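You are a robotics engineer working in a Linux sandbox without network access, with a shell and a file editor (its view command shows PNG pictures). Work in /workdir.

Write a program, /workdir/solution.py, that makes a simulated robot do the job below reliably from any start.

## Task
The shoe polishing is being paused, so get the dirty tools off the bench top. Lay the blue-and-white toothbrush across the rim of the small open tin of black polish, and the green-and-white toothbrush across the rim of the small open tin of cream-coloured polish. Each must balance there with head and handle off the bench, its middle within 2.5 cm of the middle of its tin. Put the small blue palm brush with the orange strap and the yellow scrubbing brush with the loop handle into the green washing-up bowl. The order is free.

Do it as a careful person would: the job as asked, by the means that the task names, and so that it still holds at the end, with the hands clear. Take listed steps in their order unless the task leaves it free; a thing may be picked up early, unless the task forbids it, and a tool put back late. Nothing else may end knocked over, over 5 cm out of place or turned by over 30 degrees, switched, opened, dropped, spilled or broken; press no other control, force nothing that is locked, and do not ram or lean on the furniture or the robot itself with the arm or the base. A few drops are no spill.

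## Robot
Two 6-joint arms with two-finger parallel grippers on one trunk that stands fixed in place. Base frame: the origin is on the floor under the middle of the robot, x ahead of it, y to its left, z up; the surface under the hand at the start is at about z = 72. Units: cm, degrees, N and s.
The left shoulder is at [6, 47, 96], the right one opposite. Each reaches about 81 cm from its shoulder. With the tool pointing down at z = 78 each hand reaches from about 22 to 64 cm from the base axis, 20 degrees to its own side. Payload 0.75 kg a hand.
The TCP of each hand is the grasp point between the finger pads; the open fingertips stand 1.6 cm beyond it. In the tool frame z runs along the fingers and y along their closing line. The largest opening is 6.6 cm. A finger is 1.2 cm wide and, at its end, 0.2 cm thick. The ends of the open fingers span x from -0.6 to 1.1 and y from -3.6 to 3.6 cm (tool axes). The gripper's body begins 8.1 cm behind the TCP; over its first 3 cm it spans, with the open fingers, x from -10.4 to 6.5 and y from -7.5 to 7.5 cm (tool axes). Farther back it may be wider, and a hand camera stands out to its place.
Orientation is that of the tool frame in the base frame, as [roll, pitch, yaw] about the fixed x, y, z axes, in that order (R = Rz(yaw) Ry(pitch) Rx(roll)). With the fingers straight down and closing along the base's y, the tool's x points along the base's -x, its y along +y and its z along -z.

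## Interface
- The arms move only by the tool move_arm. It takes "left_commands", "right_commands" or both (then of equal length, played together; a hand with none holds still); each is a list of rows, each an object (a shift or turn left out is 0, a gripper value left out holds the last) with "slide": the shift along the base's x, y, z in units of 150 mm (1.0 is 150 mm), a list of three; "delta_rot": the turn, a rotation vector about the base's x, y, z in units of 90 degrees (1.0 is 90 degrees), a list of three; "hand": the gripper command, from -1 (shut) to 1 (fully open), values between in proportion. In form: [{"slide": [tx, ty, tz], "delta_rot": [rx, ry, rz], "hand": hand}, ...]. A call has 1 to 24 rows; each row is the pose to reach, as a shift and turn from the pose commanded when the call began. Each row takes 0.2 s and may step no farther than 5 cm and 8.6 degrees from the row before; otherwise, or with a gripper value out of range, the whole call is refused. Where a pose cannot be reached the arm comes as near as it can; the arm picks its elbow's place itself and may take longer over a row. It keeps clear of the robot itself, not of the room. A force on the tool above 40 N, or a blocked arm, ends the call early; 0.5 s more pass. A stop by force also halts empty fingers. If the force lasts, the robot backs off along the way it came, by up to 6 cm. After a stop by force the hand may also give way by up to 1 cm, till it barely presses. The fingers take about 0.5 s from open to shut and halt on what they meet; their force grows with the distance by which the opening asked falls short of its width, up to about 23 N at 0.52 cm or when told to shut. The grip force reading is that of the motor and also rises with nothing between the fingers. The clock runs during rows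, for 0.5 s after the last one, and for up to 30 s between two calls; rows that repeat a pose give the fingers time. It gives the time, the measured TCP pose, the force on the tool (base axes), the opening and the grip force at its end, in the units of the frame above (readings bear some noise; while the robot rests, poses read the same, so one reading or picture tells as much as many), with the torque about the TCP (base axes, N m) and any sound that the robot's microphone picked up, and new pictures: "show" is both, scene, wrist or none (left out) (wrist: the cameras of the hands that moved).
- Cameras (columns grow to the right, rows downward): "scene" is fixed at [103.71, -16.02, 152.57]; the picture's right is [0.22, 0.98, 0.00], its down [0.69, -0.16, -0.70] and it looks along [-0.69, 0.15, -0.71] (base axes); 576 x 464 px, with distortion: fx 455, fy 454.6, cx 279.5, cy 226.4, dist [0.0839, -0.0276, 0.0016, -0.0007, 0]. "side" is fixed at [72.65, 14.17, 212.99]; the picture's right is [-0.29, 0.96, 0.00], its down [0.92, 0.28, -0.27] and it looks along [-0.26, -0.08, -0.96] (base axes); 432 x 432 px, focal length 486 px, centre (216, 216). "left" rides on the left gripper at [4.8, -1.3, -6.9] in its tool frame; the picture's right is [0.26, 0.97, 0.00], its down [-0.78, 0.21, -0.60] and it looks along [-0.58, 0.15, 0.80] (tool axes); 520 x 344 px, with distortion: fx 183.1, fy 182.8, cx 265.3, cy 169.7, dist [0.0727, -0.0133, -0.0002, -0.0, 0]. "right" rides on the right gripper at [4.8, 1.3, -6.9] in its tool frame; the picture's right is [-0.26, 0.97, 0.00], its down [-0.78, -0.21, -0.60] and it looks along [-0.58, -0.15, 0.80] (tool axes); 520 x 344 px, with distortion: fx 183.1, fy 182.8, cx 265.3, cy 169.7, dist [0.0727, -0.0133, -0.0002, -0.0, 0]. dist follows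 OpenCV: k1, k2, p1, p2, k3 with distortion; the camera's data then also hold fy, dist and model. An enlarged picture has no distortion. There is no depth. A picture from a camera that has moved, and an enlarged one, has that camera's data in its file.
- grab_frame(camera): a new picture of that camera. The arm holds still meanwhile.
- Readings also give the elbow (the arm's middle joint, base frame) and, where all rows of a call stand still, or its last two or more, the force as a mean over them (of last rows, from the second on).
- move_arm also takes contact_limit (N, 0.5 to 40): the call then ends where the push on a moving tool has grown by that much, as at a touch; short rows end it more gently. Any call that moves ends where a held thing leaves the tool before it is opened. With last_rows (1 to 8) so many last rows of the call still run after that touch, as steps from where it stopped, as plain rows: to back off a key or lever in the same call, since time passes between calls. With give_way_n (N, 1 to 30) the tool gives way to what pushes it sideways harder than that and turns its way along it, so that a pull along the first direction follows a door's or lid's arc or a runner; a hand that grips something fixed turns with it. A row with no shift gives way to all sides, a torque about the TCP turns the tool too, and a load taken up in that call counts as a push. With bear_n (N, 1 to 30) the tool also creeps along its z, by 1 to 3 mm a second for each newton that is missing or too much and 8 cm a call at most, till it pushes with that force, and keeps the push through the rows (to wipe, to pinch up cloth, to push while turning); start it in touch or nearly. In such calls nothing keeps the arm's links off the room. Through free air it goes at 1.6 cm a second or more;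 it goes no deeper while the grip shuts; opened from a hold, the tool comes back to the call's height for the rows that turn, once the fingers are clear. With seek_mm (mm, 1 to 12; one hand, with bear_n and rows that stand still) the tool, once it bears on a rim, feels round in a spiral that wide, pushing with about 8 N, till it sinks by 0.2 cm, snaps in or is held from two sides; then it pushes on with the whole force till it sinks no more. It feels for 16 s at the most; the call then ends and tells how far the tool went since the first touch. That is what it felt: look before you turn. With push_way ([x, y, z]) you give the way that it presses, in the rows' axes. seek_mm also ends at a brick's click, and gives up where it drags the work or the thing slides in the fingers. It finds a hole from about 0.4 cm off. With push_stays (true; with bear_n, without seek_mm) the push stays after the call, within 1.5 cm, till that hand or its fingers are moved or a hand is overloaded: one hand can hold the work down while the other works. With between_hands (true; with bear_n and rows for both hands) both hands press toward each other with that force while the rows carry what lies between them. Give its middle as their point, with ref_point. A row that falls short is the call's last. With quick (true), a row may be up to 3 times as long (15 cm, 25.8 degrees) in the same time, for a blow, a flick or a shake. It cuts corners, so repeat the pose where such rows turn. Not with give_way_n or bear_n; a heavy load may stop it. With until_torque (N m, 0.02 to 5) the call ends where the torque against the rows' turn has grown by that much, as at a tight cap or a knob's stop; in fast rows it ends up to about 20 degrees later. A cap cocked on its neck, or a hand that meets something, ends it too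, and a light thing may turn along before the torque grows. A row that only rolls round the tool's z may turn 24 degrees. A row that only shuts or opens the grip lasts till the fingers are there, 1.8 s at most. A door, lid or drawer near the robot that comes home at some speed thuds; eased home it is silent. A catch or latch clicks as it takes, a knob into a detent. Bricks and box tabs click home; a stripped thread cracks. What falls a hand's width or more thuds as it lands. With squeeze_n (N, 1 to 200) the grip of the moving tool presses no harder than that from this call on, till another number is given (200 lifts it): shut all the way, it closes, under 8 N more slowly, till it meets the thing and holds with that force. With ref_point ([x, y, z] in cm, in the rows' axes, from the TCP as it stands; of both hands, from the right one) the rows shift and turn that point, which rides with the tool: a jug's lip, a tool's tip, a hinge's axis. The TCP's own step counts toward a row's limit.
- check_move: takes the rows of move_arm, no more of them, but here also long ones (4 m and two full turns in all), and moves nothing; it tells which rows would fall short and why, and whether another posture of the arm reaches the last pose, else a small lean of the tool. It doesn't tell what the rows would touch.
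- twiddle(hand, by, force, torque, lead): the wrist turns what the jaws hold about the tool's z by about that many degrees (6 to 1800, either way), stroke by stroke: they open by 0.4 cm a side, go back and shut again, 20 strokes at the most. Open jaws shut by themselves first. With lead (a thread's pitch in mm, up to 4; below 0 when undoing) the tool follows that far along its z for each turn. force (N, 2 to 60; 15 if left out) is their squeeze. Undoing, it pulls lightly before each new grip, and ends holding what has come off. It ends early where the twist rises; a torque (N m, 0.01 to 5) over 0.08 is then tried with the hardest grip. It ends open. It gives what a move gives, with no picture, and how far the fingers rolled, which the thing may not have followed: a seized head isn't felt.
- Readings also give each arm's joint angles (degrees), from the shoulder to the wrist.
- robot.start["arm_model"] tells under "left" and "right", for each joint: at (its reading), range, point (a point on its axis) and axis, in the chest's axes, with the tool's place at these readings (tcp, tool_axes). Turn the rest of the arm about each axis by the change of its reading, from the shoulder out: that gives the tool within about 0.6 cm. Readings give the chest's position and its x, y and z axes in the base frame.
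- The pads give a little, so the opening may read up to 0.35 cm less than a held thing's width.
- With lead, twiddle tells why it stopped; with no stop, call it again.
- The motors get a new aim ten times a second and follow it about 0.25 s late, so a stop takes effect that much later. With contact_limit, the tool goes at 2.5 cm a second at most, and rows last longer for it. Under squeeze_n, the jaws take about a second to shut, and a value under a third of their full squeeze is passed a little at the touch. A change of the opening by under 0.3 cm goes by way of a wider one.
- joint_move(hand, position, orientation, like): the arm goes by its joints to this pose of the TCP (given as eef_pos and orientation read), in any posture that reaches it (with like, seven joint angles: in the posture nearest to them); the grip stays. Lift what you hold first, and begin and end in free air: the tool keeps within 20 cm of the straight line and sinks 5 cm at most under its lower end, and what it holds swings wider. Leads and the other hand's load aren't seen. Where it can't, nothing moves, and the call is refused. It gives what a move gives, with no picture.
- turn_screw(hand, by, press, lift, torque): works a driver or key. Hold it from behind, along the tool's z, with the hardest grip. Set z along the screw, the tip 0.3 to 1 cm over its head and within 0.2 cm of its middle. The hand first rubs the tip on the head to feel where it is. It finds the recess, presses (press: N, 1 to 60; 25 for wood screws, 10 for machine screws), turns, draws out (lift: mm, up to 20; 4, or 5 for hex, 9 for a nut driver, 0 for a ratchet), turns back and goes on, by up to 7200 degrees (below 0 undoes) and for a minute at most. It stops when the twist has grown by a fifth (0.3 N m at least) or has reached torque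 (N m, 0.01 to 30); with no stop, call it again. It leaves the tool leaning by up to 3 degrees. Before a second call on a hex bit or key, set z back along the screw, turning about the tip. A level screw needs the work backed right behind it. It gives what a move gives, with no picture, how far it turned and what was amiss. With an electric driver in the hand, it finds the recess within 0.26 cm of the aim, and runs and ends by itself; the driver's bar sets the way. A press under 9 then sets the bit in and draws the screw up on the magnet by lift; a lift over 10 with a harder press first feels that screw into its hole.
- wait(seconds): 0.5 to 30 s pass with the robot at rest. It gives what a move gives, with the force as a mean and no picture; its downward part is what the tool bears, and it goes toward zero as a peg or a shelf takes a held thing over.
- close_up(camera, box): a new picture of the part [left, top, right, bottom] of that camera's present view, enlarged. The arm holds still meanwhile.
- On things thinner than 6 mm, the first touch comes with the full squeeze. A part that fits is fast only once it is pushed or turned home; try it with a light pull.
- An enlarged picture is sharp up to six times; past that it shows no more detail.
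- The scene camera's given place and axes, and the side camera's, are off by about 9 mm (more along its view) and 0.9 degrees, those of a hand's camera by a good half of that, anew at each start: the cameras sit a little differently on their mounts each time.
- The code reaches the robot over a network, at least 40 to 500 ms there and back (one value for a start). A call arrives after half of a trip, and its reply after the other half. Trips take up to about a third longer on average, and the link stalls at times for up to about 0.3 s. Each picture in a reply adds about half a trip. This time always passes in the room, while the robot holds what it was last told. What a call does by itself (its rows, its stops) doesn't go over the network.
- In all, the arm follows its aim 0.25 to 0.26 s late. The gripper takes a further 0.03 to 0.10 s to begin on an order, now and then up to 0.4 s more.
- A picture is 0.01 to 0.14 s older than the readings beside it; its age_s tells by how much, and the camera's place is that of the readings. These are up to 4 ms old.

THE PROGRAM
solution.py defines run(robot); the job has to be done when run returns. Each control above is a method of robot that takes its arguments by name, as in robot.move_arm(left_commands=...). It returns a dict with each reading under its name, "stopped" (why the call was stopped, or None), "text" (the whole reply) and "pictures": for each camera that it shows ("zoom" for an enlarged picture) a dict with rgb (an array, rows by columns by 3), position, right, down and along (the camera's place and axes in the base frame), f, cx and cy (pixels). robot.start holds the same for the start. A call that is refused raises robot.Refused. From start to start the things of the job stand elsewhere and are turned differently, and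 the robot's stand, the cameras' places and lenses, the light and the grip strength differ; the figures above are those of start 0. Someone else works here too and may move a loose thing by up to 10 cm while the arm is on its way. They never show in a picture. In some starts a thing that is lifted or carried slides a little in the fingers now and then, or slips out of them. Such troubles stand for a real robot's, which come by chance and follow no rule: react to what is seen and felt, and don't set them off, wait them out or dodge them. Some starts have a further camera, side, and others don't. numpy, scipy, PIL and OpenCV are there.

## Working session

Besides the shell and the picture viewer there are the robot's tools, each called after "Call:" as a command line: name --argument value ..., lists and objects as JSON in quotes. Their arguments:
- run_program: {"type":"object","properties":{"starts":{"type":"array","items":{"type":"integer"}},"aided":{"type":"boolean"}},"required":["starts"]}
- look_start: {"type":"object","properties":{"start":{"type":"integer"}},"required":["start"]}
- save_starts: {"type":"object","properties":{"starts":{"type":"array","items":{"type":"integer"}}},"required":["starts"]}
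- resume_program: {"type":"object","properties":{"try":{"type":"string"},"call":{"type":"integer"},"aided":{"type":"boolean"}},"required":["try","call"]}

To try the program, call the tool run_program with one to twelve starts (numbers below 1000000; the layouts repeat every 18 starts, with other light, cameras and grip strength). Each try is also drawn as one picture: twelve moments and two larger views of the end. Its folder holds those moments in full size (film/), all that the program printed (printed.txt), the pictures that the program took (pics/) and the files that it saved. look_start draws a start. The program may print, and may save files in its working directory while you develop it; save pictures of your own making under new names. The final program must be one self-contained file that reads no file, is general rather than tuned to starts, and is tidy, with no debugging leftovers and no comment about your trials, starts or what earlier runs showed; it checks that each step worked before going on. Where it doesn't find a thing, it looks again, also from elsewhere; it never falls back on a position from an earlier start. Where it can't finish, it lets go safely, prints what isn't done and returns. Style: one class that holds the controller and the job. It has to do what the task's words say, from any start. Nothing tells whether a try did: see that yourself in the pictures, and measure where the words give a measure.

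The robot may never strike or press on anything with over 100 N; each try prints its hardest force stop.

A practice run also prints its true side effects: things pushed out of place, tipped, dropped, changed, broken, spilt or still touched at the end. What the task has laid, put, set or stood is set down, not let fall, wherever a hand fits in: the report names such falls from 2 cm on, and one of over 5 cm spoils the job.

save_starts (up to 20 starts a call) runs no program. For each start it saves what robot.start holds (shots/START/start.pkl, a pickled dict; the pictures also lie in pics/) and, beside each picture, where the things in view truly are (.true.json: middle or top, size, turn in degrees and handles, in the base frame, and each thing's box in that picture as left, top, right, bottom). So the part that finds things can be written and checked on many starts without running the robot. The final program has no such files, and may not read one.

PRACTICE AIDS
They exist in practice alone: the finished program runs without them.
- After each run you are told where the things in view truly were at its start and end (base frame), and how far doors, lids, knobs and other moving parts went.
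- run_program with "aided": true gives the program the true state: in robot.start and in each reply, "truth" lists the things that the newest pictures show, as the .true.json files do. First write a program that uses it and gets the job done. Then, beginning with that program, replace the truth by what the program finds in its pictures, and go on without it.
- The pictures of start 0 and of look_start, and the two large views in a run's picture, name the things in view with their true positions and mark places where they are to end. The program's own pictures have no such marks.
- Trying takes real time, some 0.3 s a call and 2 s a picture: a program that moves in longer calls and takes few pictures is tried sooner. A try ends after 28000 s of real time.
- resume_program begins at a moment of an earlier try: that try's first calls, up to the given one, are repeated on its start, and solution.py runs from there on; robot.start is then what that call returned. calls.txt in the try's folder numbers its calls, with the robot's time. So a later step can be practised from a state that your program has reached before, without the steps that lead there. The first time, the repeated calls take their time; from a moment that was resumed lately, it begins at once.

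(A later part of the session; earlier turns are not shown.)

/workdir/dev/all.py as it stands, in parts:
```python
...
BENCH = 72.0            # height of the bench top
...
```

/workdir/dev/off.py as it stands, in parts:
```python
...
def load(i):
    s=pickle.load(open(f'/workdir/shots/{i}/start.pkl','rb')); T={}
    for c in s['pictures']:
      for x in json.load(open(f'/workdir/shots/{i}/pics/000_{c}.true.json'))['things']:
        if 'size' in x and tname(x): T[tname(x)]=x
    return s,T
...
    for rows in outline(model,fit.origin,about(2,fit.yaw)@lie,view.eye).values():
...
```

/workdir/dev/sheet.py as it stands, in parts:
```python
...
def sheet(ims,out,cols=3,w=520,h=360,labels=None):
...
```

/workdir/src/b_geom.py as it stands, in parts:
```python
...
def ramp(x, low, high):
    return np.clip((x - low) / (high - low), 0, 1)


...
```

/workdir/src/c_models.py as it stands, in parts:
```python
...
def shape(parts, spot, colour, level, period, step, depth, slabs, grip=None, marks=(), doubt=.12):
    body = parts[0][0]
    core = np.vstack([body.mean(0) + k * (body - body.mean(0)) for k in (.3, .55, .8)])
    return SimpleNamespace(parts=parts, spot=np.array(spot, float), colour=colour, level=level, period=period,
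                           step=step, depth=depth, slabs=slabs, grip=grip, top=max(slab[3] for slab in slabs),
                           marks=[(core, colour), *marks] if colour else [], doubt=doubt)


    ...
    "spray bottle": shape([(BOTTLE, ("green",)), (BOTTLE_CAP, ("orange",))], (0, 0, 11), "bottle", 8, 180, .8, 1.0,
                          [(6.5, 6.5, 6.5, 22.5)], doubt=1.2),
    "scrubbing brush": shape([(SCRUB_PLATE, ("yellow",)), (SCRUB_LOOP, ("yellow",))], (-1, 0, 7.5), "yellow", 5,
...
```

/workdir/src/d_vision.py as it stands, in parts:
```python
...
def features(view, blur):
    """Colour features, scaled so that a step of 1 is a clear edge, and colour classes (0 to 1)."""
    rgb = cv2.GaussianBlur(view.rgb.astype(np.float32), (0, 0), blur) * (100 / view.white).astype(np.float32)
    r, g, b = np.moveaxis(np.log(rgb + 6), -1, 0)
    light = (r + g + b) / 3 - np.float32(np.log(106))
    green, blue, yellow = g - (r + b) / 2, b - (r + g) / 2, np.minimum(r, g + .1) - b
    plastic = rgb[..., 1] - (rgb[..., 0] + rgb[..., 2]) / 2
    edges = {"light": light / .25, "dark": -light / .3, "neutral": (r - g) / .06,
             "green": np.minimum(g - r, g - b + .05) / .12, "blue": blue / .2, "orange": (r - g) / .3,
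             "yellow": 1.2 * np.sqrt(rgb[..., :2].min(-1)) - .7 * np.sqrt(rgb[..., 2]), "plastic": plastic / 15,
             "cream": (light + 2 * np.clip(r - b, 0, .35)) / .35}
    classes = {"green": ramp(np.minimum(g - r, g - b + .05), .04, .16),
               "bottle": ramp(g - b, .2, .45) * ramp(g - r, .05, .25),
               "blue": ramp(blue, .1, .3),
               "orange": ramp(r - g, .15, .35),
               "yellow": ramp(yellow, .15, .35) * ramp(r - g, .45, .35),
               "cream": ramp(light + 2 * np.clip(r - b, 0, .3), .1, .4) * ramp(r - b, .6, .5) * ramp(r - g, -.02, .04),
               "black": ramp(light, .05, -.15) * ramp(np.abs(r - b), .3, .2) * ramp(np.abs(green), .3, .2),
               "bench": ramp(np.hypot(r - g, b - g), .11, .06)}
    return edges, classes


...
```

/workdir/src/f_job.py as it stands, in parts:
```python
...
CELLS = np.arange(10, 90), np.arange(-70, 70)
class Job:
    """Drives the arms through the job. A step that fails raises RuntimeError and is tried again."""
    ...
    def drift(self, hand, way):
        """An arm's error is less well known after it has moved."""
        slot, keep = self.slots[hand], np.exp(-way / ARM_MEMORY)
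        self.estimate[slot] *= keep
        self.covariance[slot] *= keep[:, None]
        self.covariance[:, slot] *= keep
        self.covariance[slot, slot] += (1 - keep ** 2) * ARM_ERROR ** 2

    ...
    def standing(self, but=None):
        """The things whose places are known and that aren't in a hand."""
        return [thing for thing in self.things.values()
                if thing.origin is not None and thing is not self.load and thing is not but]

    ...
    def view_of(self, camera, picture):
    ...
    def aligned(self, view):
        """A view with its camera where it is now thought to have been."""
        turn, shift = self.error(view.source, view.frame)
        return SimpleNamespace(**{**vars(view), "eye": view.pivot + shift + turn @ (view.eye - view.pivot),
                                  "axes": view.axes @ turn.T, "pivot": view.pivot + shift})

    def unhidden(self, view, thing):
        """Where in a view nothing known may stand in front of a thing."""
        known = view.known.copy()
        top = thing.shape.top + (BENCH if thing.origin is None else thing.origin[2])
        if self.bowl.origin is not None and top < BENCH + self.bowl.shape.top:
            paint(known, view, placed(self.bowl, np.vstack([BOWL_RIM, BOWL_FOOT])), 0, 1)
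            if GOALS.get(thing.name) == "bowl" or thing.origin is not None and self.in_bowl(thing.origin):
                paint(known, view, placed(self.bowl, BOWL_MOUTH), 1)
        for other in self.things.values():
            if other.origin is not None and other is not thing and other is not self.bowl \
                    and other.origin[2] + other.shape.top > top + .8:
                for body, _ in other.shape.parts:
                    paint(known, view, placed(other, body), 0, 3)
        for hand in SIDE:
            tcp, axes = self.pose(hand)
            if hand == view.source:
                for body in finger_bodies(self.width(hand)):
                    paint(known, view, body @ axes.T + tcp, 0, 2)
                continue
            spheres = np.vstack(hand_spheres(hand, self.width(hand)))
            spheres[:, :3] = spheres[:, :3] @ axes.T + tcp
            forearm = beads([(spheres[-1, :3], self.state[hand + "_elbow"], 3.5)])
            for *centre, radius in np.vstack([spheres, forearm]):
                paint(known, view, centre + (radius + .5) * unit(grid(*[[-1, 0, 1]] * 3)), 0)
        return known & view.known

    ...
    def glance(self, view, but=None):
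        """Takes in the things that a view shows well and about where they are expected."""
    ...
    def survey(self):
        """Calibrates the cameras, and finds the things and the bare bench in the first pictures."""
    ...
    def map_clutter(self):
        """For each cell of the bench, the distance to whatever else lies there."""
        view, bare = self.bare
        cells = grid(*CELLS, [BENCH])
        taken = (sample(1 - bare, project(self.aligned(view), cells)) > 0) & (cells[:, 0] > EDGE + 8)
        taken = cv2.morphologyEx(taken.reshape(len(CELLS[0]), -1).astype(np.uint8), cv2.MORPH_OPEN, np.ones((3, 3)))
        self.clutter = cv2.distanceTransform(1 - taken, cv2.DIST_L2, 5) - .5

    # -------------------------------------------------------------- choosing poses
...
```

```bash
            origins, yaws = placed(goal, np.c_[x, y, np.full(len(x), BOWL_FLOOR)]), yaws + goal.yaw
        else:
            yaws = np.arange(0, 360, 10)
            origins = goal.origin + goal.shape.top * UP - BALANCE * about(2, yaws)[..., 0]
        points = origins[:, None] + apply(about(2, yaws), hull_points(thing.shape))
        gap = np.full(len(origins), 9.0)
        for other in self.standing(but=thing):
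            if other is not goal:
                gap = np.minimum(gap, distance_to(other, points).min(1))
        if goal is self.bowl:
            local = (points - goal.origin) @ about(2, goal.yaw)
            cost = crowding(np.minimum(gap, -box_distance(local, 12.8, 8.8, 4).max(1)), 1.6)
        elif goal:
            cost = crowding(gap + .5, 2.5) + np.clip(3 - self.clutter_gap(points).min(1), 0, 4) ** 2
        else:
            gap = np.min([gap, self.clutter_gap(points).min(1), points[..., 0].min(1) - EDGE], axis=0)
            cost = crowding(gap - 1, 2.5) + BLOCKED * self.in_bowl(origins)
        ok = cost < BLOCKED
        return SimpleNamespace(goal=goal, origins=origins[ok], yaws=yaws[ok], cost=cost[ok])

    def lay_costs(self, hand, thing, spots, grasp, limit=BLOCKED):
        """The cost of setting a thing down at each spot; those over the limit aren't worked out."""
        tcp, axes = tool_pose(spots.origins, spots.yaws, grasp)
        cost = grasp.cost + spots.cost + ((posture(self.arms[hand], tcp, axes).roll - grasp.roll) / 110) ** 2
        ok = cost < limit
        top = self.hover_height(spots.goal)
        way = [(rise, 0) for rise in (0, top, 3, 6, 9, 13) if rise <= top]
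        spared = () if spots.goal in (None, self.bowl) else (spots.goal.name,)
        cost[ok] += self.way_cost(hand, tcp[ok], axes[ok], way, thing.shape.grip.opening, spared + (thing.name,),
                                  (limit - cost)[ok])
        return np.where(ok, cost, BLOCKED + cost)

    def hover_height(self, goal):
        return goal.shape.top + 3 if goal is self.bowl else LOW + 1

    def best_plan(self, thing, spots, ways):
        """The cheapest hand, grasp and spot, given each hand's grasps; None if there is none."""
        best, limit = None, BLOCKED
        for hand, grasp in sorted(((h, g) for h in ways for g in ways[h]), key=lambda way: way[1].cost):
            if grasp.cost < limit and len(spots.cost):
                cost = self.lay_costs(hand, thing, spots, grasp, limit)
                i = cost.argmin()
                if cost[i] < limit:
                    best = SimpleNamespace(hand=hand, grasp=grasp, goal=spots.goal, origin=spots.origins[i],
                                           yaw=spots.yaws[i], cost=cost[i])
                    limit = cost[i]
        return best

    def goal_spots(self, thing):
        """The spots at a thing's goal. In the bowl they leave room for a brush that is yet to come."""
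        spots = self.spots(thing, self.things[GOALS[thing.name]])
        for other in self.standing(but=thing):
            if spots.goal is self.bowl and GOALS.get(other.name) == "bowl" and not other.done:
                theirs = self.spots(other, self.bowl)
                costs = np.full(len(theirs.cost), 20.0)
                for hand in SIDE:
                    for grasp in self.ways_to_take(hand, other)[:10]:
                        costs = np.minimum(costs, self.lay_costs(hand, other, theirs, grasp, 20))
                points = spots.origins[:, None] + apply(about(2, spots.yaws), hull_points(thing.shape))
                room = np.full(len(spots.cost), 20.0)
                for i in np.argsort(costs)[:160]:
                    there = SimpleNamespace(**{**vars(other), "origin": theirs.origins[i], "yaw": theirs.yaws[i]})
                    room = np.minimum(room, costs[i] + crowding(distance_to(there, points).min(1), 1.5))
                spots.cost = spots.cost + room - room.min()
        return spots

    def relay_spots(self, thing, taker):
        """Spots on the bench from which the given hand can take a thing on to its goal."""
        spots, goal = self.spots(thing, None), self.goal_spots(thing)
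        onward = np.full(len(spots.cost), BLOCKED)
        for grasp in grasps(thing.shape)[::3]:
            grasp.roll = 0
            cost = self.lay_costs(taker, thing, goal, grasp, 20).min(initial=BLOCKED)
            if cost < BLOCKED:
                tcp, axes = tool_pose(spots.origins, spots.yaws, grasp)
                onward = np.minimum(onward, cost + self.take_cost(taker, thing, tcp, axes))
        spots.cost = spots.cost + onward
        return spots

    def plan(self, thing):
        """Straight to the goal if a hand can do that with room to spare, else by way of the bench."""
        self.map_clutter()
        ways = {hand: self.ways_to_take(hand, thing) for hand in SIDE}
        best = self.best_plan(thing, self.goal_spots(thing), ways)
        if best is None or best.cost > 30:
            for giver, taker in (("left", "right"), ("right", "left")):
                if ways[giver]:
                    relay = self.best_plan(thing, self.relay_spots(thing, taker), {giver: ways[giver]})
                    if relay and (best is None or relay.cost + 15 < best.cost):
                        best = relay
        if best is None:
            raise RuntimeError(f"no way to move the {thing.name} is clear")
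        return best

    # -------------------------------------------------------------- moving

    def send(self, hand, rows):
        before = self.reading(hand)
        self.state = self.robot.move_arm(**{hand + "_commands": rows})
        after = self.reading(hand)
        self.drift(hand, np.linalg.norm(after[0] - before[0]) + .3 * np.linalg.norm(rotvec(after[1] @ before[1].T)))
        if self.load and hand == self.hand:
            thing, (tcp, axes) = self.load, self.pose(hand)
            own = axes @ self.grasp.axes.T
            thing.origin, thing.yaw = tcp - own @ self.grasp.tcp, heading(own[:, 0])
            thing.lie = about(2, -thing.yaw) @ own
            if self.width(hand) < .4:
                self.let_go()
                raise RuntimeError(f"the {thing.name} slipped out of the fingers")
        if self.state["stopped"]:
            raise RuntimeError(self.state["stopped"])

    def follow(self, hand, tcps, axes, pace=3.0):
        """Leads the tool along straight lines through poses."""
        steps = [self.reading(hand)]
        for tcp, turned in zip(*self.as_read(hand, np.reshape(tcps, (-1, 3)), np.reshape(axes, (-1, 3, 3)))):
            last, last_axes = steps[-1]
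            turn = rotvec(turned @ last_axes.T)
            n = int(max(np.linalg.norm(tcp - last) / pace, np.linalg.norm(turn) / 7.5)) + 1
            steps += [(last + k * (tcp - last), rotation(k * turn) @ last_axes) for k in np.arange(1, n + 1) / n]
        steps += steps[-1:] * 2
        for i in range(0, len(steps) - 1, 22):
            base, base_axes = steps[i]
            self.send(hand, [{"slide": ((tcp - base) / 15).tolist(),
                              "delta_rot": (rotvec(turned @ base_axes.T) / 90).tolist()}
                             for tcp, turned in steps[i + 1:i + 23]])

    def settle(self, hand, tcp, axes, within, tries=3):
        """Corrects until the tool is over a place, and not below it."""
        for _ in range(tries):
            now, turned = self.pose(hand)
            if np.hypot(*(tcp - now)[:2]) < within and now[2] > tcp[2] - .7 \
                    and np.linalg.norm(rotvec(axes @ turned.T)) < 2 + 2 * within:
                break
            self.follow(hand, [tcp[0], tcp[1], tcp[2] if now[2] < tcp[2] - .7 else now[2]], axes)

    def rise(self, hand, height):
        tcp, axes = self.pose(hand)
        self.follow(hand, tcp + height * UP, axes, pace=2.0)
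        self.settle(hand, tcp + height * UP, axes, 1.0, tries=1)

    def travel(self, hand, tcp, axes):
        """Goes to a pose at the lowest height that is clear, turning the way that the wrist allows."""
        self.map_clutter()
        start, start_axes = self.pose(hand)
        change, tool = axes @ start_axes.T, self.arms[hand].tool
        spin = np.degrees(np.arctan2(change[1, 0] - change[0, 1], change[0, 0] + change[1, 1]))
        tilt = rotvec(about(2, -spin) @ change)
        routes = []
        for turn in (spin, spin - np.copysign(360, spin)):
            count = max(np.linalg.norm(tcp - start) / 2.8, np.hypot(turn, np.linalg.norm(tilt)) / 6.5)
            share = np.linspace(0, 1, int(count) + 2)
            turned = about(2, share * turn) @ rotation(np.outer(share, tilt)) @ start_axes
            line = np.linspace(start, tcp, len(share))
            path = line + tool * (turned[..., 2] - np.linspace(start_axes[:, 2], axes[:, 2], len(share)))
            for height in np.arange(line[:, 2].min(), max(BENCH + 40, line[:, 2].max() + 1), 2.0):
                path = np.c_[path[:, :2], np.maximum(line[:, 2], height)]
                cost = self.pose_cost(hand, path, turned, self.width(hand), carried=self.load is not None).max()
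                routes.append((cost + .15 * height + abs(turn) / 90, path, turned))
        _, path, turned = min(routes, key=lambda route: route[0])
        if path[0, 2] > start[2] + .3:
            self.rise(hand, path[0, 2] - start[2])
        self.follow(hand, path[1:], turned[1:], pace=4.5)
        if path[-1, 2] > tcp[2] + .3:
            self.settle(hand, path[-1], axes, 1.0, tries=1)
            self.follow(hand, tcp, axes)

    def lower(self, hand, tcp, axes, beyond):
        """Lowers the tool to a pose, and by as much as `beyond` past it, until it touches.

        Returns how high over the pose it touched, or None."""
        free_force, lag = None, 0.0
        for _ in range(30):
            left = self.pose(hand)[0][2] - tcp[2]
            if left + beyond < .15:
                break
            step = min(np.clip(left - 1.1, .35, 3.5), left + beyond)
            self.follow(hand, tcp + (left - step) * UP, axes, pace=1.2)
            now = self.pose(hand)[0]
            short, force = now[2] - tcp[2] - (left - step), self.state[hand + "_ft_force"][2]
            if free_force is None or short < min(.5 * step, .6):
                free_force, lag = force, 0.0
                continue
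            lag += short
            if lag > .45 and force > free_force + 3.5:
                self.follow(hand, now + .7 * lag * UP, self.pose(hand)[1])
                return now[2] - tcp[2]
        return None

    def set_fingers(self, hand, width):
        self.send(hand, [{"hand": 2 * width / OPEN - 1}] * 2)

    def let_go(self):
        thing, self.load = self.load, None
        thing.lie = np.eye(3)
        self.reset(thing, [*thing.origin[:2], self.support(thing, thing.origin)], thing.yaw)

    def park(self, hand):
        self.travel(hand, np.array([31, 40 * SIDE[hand], BENCH + 36]), DOWN)

    def use(self, hand):
        """Makes a hand the working one, with the other out of its way."""
        if self.hand and self.hand != hand:
            self.park(self.hand)
        self.hand = hand

    # -------------------------------------------------------------- the job

    def pick(self, thing, plan):
        hand, grasp, grip = plan.hand, plan.grasp, thing.shape.grip
        self.use(hand)
        self.set_fingers(hand, grip.opening)
        for back, allowed in ((HIGH, 4.0), (0, 1.2)):
            tcp, axes = tool_pose(thing.origin, thing.yaw, grasp)
            if self.take_cost(hand, thing, tcp[None], axes[None])[0] > grasp.cost + 8:
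                raise RuntimeError(f"the way to the {thing.name} has changed")
            (self.travel if back else self.follow)(hand, tcp + LOW * UP - back * axes[:, 2], axes)
            if not self.look(hand, thing):
                raise LookupError(thing)
            now, turned = tool_pose(thing.origin, thing.yaw, grasp)
            if np.hypot(*(now - tcp)[:2]) > allowed or np.linalg.norm(rotvec(turned @ axes.T)) > 8 * allowed:
                raise RuntimeError(f"the {thing.name} has moved")
        tcp, axes = now, turned
        self.settle(hand, tcp + 2 * UP, axes, .2, tries=4)
        to_floor = grip.point[2] - grip.past < .1
        touch = self.lower(hand, tcp, axes, 1.2 if to_floor else 0)
        if touch is not None and touch > .9:
            raise RuntimeError(f"the fingers met something over the {thing.name}")
        self.set_fingers(hand, 0)
        if abs(self.width(hand) - grip.width) > .6:
            raise RuntimeError(f"the fingers missed the {thing.name}")
        self.load, self.grasp = thing, self.grasp_on(thing)
        if self.check_load(self.grab(hand)) and np.hypot(*(self.grasp.tcp - grasp.tcp)[:2]) > 2:
            self.let_go()
            raise RuntimeError(f"the {thing.name} is held off its middle")
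        self.rise(hand, LOW)

    def spot_for_load(self, goal):
        """The best spot for the held thing, as it now sits in the fingers."""
        thing, hand = self.load, self.hand
        self.map_clutter()
        self.grasp.roll = posture(self.arms[hand], *self.reading(hand)).roll
        spots = self.goal_spots(thing) if goal else self.relay_spots(thing, "left" if hand == "right" else "right")
        plan = self.best_plan(thing, spots, {hand: [self.grasp]})
        if plan is None:
            raise RuntimeError(f"there is no clear place for the {thing.name}")
        return plan

    def set_down(self, plan):
        """Lowers the held thing from over its spot until it rests, lets go and draws back."""
        thing, hand = self.load, self.hand
        tcp, axes = tool_pose(plan.origin, plan.yaw, self.grasp)
        self.settle(hand, tcp + 2 * UP, axes, .4)
        touch = self.lower(hand, tcp, axes, 1.8)
        if touch is not None and touch > 3:
            raise RuntimeError(f"the {thing.name} met something on its way down")
        self.let_go()
        self.set_fingers(hand, min(thing.shape.grip.opening, self.width(hand) + 2.2))
        self.rise(hand, self.hover_height(plan.goal))

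    def place(self, goal):
        thing, hand = self.load, self.hand
        plan = self.spot_for_load(goal)
        for _ in range(4):
            tcp, axes = tool_pose(plan.origin, plan.yaw, self.grasp)
            self.travel(hand, tcp + self.hover_height(goal) * UP, axes)
            if goal is None:
                break
            if not self.look(hand, goal):
                self.find(goal)
            plan = self.spot_for_load(goal)
            now, turned = tool_pose(plan.origin, plan.yaw, self.grasp)
            if np.hypot(*(now - tcp)[:2]) < 2.5 and np.linalg.norm(rotvec(turned @ axes.T)) < 20:
                break
        else:
            raise RuntimeError(f"the {goal.name} isn't where it was")
        self.set_down(plan)
        if not self.look(hand, thing):
            raise LookupError(thing)
        thing.done = self.in_place(thing)

    def in_place(self, thing):
        goal = self.things[GOALS[thing.name]]
        if goal is self.bowl:
            return bool(self.in_bowl(thing.origin))
        along, across, _ = (goal.origin - thing.origin) @ about(2, thing.yaw)
        return along < 1.4 and np.hypot(along, across) < 2.1

    def recover(self):
        """After a failed step: opens an empty hand and lifts the working one clear."""
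        if self.hand:
            if not self.load and self.width(self.hand) < 3.5:
                self.set_fingers(self.hand, min(self.width(self.hand) + 2.4, OPEN))
            if self.pose(self.hand)[0][2] < BENCH + 12:
                self.rise(self.hand, LOW)

    def put_away(self, thing):
        goal, lost, trouble = self.things[GOALS[thing.name]], None, None
        for _ in range(8):
            try:
                if trouble:
                    self.recover()
                if not self.load:
                    for needed in (goal, thing):
                        if needed.origin is None or needed is lost:
                            self.find(needed)
                    thing.done, lost = self.in_place(thing), None
                    if thing.done:
                        return
                    plan = self.plan(thing)
                    self.pick(thing, plan)
                self.place(plan.goal)
                trouble = None
                if thing.done:
                    return
            except LookupError as error:
                trouble, lost = error, error.args[0]
            except RuntimeError as error:
                trouble = error

    def run(self):
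        self.survey()
        for hand in SIDE:
            self.park(hand)
            self.glance(self.grab(hand))
        for name in GOALS:
            self.put_away(self.things[name])
        self.park(self.hand)


def run(robot):
    Job(robot).run()
E
python3 - <<'E'
p='/workdir/src/d_vision.py'; s=open(p).read()
s=s[:s.index('def mount_error(')]+'''def mount_error(view, tcp, axes, width):
    """Where a hand's camera truly sits, as a shift in the tool frame, from its fingers' edges."""
    edges, directions = finger_edges(width)
    best = np.zeros(3)
    for half, step, gap in ((1.8, .2, 4), (.3, .05, 2)):
        shifts = grid(*[span(half, step)] * 3) + best
        points = (edges - shifts[:, None]) @ axes.T + tcp
        at = project(view, points)
        normal = gap * unit(project(view, points + .02 * directions @ axes.T) - at)[..., ::-1] * [-1, 1]
        grey = cv2.GaussianBlur(np.log(view.rgb.mean(2, dtype=np.float32) + 12), (0, 0), gap / 2.5)
        best = shifts[np.clip(sample(grey, at + normal) - sample(grey, at - normal), -.5, .8).mean(1).argmax()]
    return best
'''
open(p,'w').write(s)
E
cat > dev/off.py <<'E'
import sys,json,pickle,time; sys.path.insert(0,'/workdir/dev')
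from sheet import sheet
exec(compile(''.join(open(f'/workdir/src/{n}.py').read() for n in ('a_head','b_geom','c_models','d_vision','e_plan','f_job')),'/workdir/dev/all.py','exec'))
open('/workdir/dev/all.py','w').write(''.join(open(f'/workdir/src/{n}.py').read() for n in ('a_head','b_geom','c_models','d_vision','e_plan','f_job')))
np.set_printoptions(suppress=True,precision=2,linewidth=200)
NAMES={'washing up bowl':'bowl','blue palm brush':'palm brush','scrubbing brush':'scrubbing brush','tin of black polish':'black tin','tin of clear polish':'cream tin','shoe cleaner spray':'spray bottle'}
def tname(x):
    if x['name']=='toothbrush': return 'blue toothbrush' if x['centre'][1]>0 else 'green toothbrush'
    return NAMES.get(x['name'])
def load(i):
    s=pickle.load(open(f'/workdir/shots/{i}/start.pkl','rb')); T={}
    for c in s['pictures']:
      for x in json.load(open(f'/workdir/shots/{i}/pics/000_{c}.true.json'))['things']:
        if 'size' in x and tname(x): T[tname(x)]=x
    return s,T
def draw(im,view,model,fit,lie=np.eye(3),col=(0,0,255),r=0):
    for rows in outline(model,fit.origin,about(2,fit.yaw)@lie,view.eye).values():
        for u in project(view,rows[:,:3]): cv2.circle(im,(int(round(u[0])),int(round(u[1]))),r,col,-1)
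E
cat > dev/t14.py <<'E'
from off import *
ims=[]
for i in map(int,sys.argv[1:]):
    s,T=load(i); j=Job(SimpleNamespace(start=s)); t0=time.time(); j.survey(); o=[]
    for n,t in j.things.items():
        if t.origin is None: o.append(n[:7]+' ---'); continue
        e=t.origin[:2]-T[n]['centre'][:2] if n in T else t.origin[:2]
        o.append('%s %.1f,%.1f,%.0f'%(n[:7],*e,wrap(t.yaw-T[n]['yaw'],t.shape.period) if t.shape.period and n in T else 0))
    print(i,' | '.join(o),'%.0fs'%(time.time()-t0),j.estimate[j.slots['left']],j.estimate[j.slots['right']])
    j.map_clutter(); v=j.aligned(j.bare[0]); im=v.rgb[:,:,::-1].copy(); C=grid(*CELLS,[72.])[j.clutter.ravel()<0]
    for u in project(v,C): cv2.circle(im,(int(u[0]),int(u[1])),1,(0,0,255),-1)
    ims.append(im[100:])
sheet(ims,'a.png',3,576,364)
E
cd dev; python3 t14.py 0 1 2 3 4 5 6 7 8 9 10 17
```

```text
0 bowl 0.6,-0.4,0 | spray b --- | scrubbi 0.6,-0.2,1 | palm br 0.7,-0.4,-1 | blue to 0.5,-0.2,0 | green t 0.7,-0.2,1 | black t 0.6,-0.3,0 | cream t 0.8,-0.0,0 9s [ 0.12 -0.07 -1.08 -0.   -0.01 -0.04] [-0.16 -1.58 -1.15 -0.    0.04 -0.01]
1 bowl 0.5,0.3,0 | spray b 33.3,-14.7,0 | scrubbi 0.7,0.6,1 | palm br 0.8,0.0,2 | blue to 0.5,0.1,-1 | green t 0.6,0.5,1 | black t 0.4,0.0,0 | cream t 0.4,0.5,0 8s [-3.11 -2.63 -3.89  0.11 -0.15 -0.03] [ 2.36 -2.82 -1.17  0.09  0.1   0.02]
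2 bowl -0.2,-0.3,-0 | spray b 61.4,-56.7,0 | scrubbi -0.4,0.3,0 | palm br -0.6,-0.2,-3 | blue to -0.6,-0.3,1 | green t -0.5,0.1,-0 | black t -0.6,-0.1,0 | cream t -0.6,0.2,0 7s [ 4.64  1.02 -2.2  -0.    0.14  0.02] [-2.48  1.59 -0.05 -0.02 -0.07  0.02]
3 bowl 0.4,0.2,1 | spray b 39.2,-22.2,0 | scrubbi 1.0,0.3,0 | palm br 0.1,0.1,1 | blue to 0.1,0.4,1 | green t 0.9,0.6,1 | black t 0.1,0.3,0 | cream t 0.7,0.6,0 9s [ 0.53  0.51 -1.13 -0.01  0.04  0.01] [ 1.84  0.93 -2.57 -0.05  0.03 -0.1 ]
4 bowl 0.5,-0.3,-0 | spray b 51.0,-9.2,0 | scrubbi 0.5,-0.2,-0 | palm br 0.5,-0.3,1 | blue to 0.4,-0.0,0 | green t 0.6,-0.2,0 | black t 0.5,-0.0,0 | cream t 0.6,-0.2,0 9s [ 1.55  1.09 -0.65 -0.02  0.02 -0.09] [ 2.72  1.18  1.96 -0.15  0.06  0.13]
5 bowl -0.5,-0.6,0 | spray b --- | scrubbi 0.1,-0.5,1 | palm br -0.4,-0.7,-2 | blue to -0.5,-0.4,1 | green t -0.1,-0.4,0 | black t -0.4,-0.4,0 | cream t -0.1,-0.3,0 10s [ 1.8  -2.71 -3.36  0.1   0.02  0.05] [-1.21  0.84 -2.1  -0.04 -0.    0.05]
6 bowl -0.3,0.3,0 | spray b --- | scrubbi 0.1,0.2,-1 | palm br 0.0,0.5,-0 | blue to -0.1,0.9,1 | green t 0.1,0.2,1 | black t -0.1,0.7,0 | cream t 0.2,0.4,0 11s [-0.44 -0.23 -1.67  0.02 -0.02  0.01] [-0.65  2.19  1.01 -0.06 -0.07 -0.01]
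7 bowl -0.2,0.7,-0 | spray b --- | scrubbi 0.2,1.4,2 | palm br -0.4,1.0,-1 | blue to -0.4,1.2,0 | green t -0.0,1.3,1 | black t -0.4,1.2,0 | cream t -0.2,1.3,0 11s [ 1.03  0.99  0.16 -0.04  0.05  0.  ] [-0.47 -1.84 -0.47  0.08  0.11 -0.01]
8 bowl 0.9,-0.2,1 | spray b --- | scrubbi 1.1,-0.2,0 | palm br 0.7,-0.1,-2 | blue to 0.6,0.1,1 | green t 1.1,-0.1,0 | black t 0.7,0.3,0 | cream t 1.1,0.0,0 11s [-1.13 -1.25 -0.92  0.06 -0.09 -0.04] [ 1.63 -1.55  1.22  0.05  0.08 -0.05]
9 bowl 1.2,0.0,-0 | spray b --- | scrubbi 1.0,-0.2,1 | palm br 1.1,0.3,-2 | blue to 1.2,0.5,-1 | green t 1.0,-0.1,-0 | black t 1.1,0.4,0 | cream t 1.0,-0.1,0 12s [-1.65 -2.89  3.61  0.05 -0.04 -0.01] [ 1.25 -3.12 -2.7   0.15  0.12 -0.05]
10 bowl 0.6,0.1,-1 | spray b 55.2,-7.3,0 | scrubbi 0.4,-0.0,0 | palm br 0.9,0.6,-2 | blue to 1.1,0.6,-1 | green t 0.4,0.0,-0 | black t 0.8,-0.1,0 | cream t 0.6,-0.2,0 11s [-0.63 -1.05 -1.54  0.04 -0.13  0.04] [-0.83 -1.12  2.57  0.04  0.    0.04]
17 bowl 0.5,0.4,-0 | spray b 22.1,8.4,0 | scrubbi 0.7,0.1,1 | palm br 0.4,0.8,1 | blue to 0.4,1.0,0 | green t 0.7,0.2,1 | black t 0.5,1.2,0 | cream t 0.7,0.4,0 9s [-1.02  0.55 -3.26 -0.04 -0.06 -0.05] [-0.86 -1.53  2.3   0.08  0.04  0.07]
```

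View /workdir/dev/a.png

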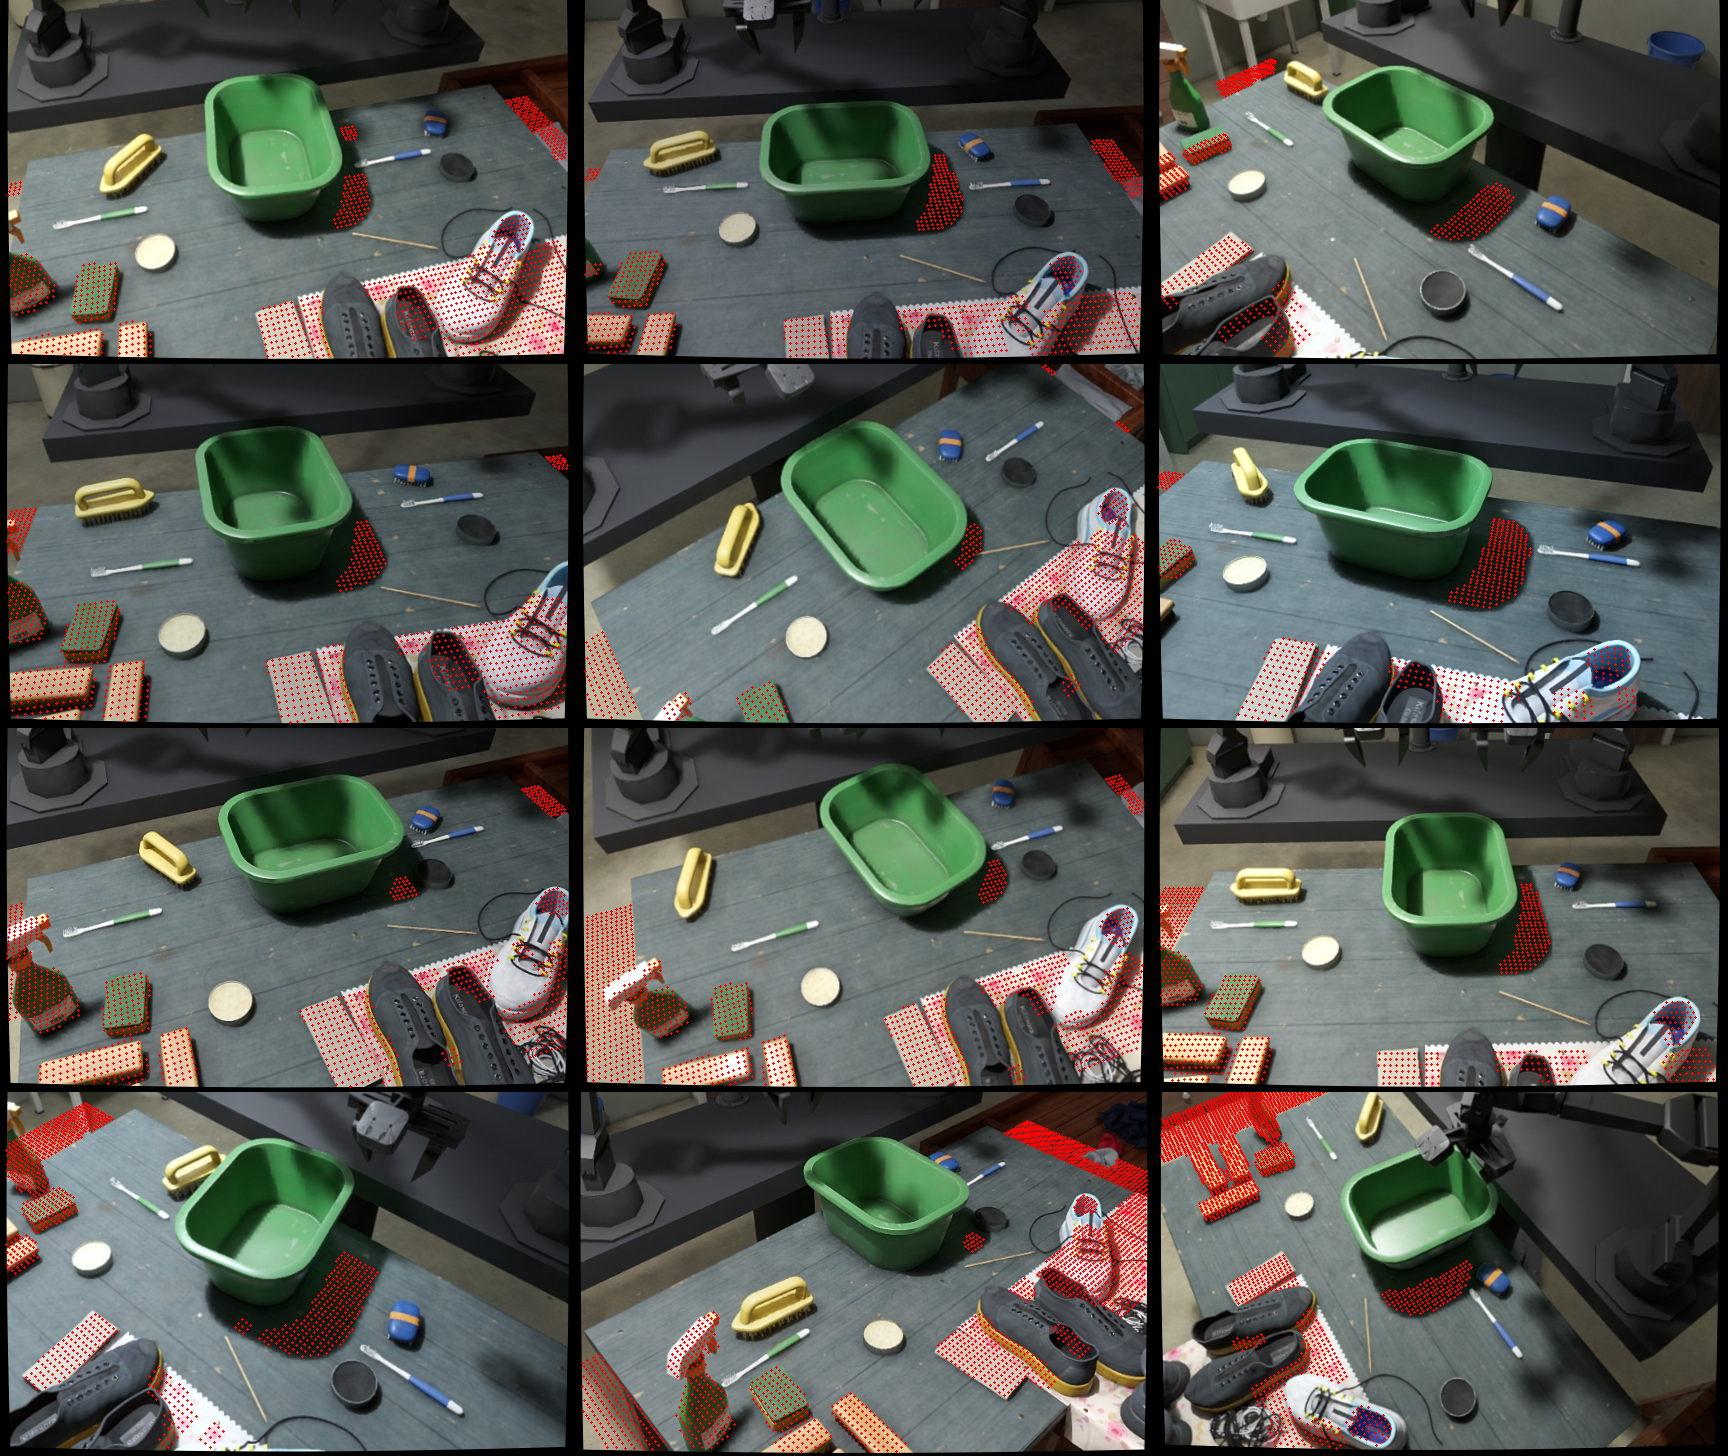

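```bash
cd /workdir; python3 - <<'E'
p='src/f_job.py'; s=open(p).read()
s=s.replace("if self.bowl.origin is not None and top < BENCH + self.bowl.shape.top:","if self.bowl.origin is not None and thing is not self.bowl:")
s=s.replace('''        taken = cv2.morphologyEx(taken.reshape(len(CELLS[0]), -1).astype(np.uint8), cv2.MORPH_OPEN, np.ones((3, 3)))
''','''        taken = cv2.morphologyEx(taken.reshape(len(CELLS[0]), -1).astype(np.uint8), cv2.MORPH_OPEN, np.ones((3, 3)))
        taken = cv2.morphologyEx(taken, cv2.MORPH_CLOSE, cv2.getStructuringElement(cv2.MORPH_ELLIPSE, (11, 11)))
''')
open(p,'w').write(s)
p='src/d_vision.py'; s=open(p).read()
s=s.replace('''"bench": ramp(np.hypot(r - g, b - g), .11, .06)}''','''"bench": np.maximum(ramp(np.hypot(r - g, b - g), .11, .06) * ramp(light, .55, .4), ramp(light, -.5, -.8))}''')
open(p,'w').write(s)
p='src/c_models.py'; s=open(p).read()
s=s.replace('''[(6.5, 6.5, 6.5, 22.5)], doubt=1.2),''','''[(6.5, 6.5, 6.5, 22.5)], marks=[(np.array([(0, 0, 15.4), (0, 0, 16.2)]), "orange")], doubt=1.2),''')
open(p,'w').write(s)
E
cd dev; cat > t15.py <<'E'
from off import *
ims=[];lab=[]
for run in ('004_start2','004_start15'):
    L=pickle.load(open(f'../runs/{run}/log.pkl','rb')); j=Job(SimpleNamespace(start=L[0][1])); j.survey(); b=j.things['spray bottle']; print(b.origin)
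    for t,r in [x for x in L if x[0]=='lookright'][::2]:
        j.state=r; j.drift('right',20); v=j.view_of('right',r['pictures']['right']); b.origin=None; j.glance(v); im=v.rgb[:,:,::-1].copy(); a=j.aligned(v)
        for th in j.standing(): draw(im,a,th.shape,th,r=1)
        ims.append(im); lab.append(str(None if b.origin is None else b.origin.round(1)))
sheet(ims,'c.png',4,470,312,lab)
E
python3 t15.py & python3 t14.py 0 1 2 3 4 5 6 7 8 9 10 17 | cut -c1-60; wait
```

```text
[ 61.42 -56.65  72.  ]
None
0 bowl 0.5,-0.3,0 | spray b 58.4,-51.8,0 | scrubbi 0.6,-0.2,
1 bowl 0.5,0.3,-0 | spray b --- | scrubbi 0.8,0.5,1 | palm b
2 bowl -0.2,-0.3,-0 | spray b 61.4,-56.7,0 | scrubbi -0.4,0.
3 bowl 0.5,0.2,1 | spray b --- | scrubbi 1.0,0.3,0 | palm br
4 bowl 0.5,-0.3,0 | spray b --- | scrubbi 0.4,-0.2,-1 | palm
5 bowl -0.5,-0.6,0 | spray b --- | scrubbi 0.1,-0.5,1 | palm
6 bowl -0.3,0.3,0 | spray b 58.0,-51.5,0 | scrubbi 0.1,0.2,-
7 bowl -0.2,0.7,-0 | spray b --- | scrubbi 0.2,1.4,2 | palm 
8 bowl 0.9,-0.1,1 | spray b 58.1,-47.0,0 | scrubbi 1.1,-0.2,
9 bowl 1.2,0.0,-0 | spray b 58.8,-52.2,0 | scrubbi 1.0,-0.2,
10 bowl 0.6,0.1,-1 | spray b --- | scrubbi 0.4,-0.0,0 | palm
17 bowl 0.5,0.4,-0 | spray b 22.1,8.4,0 | scrubbi 0.7,0.1,1 
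```

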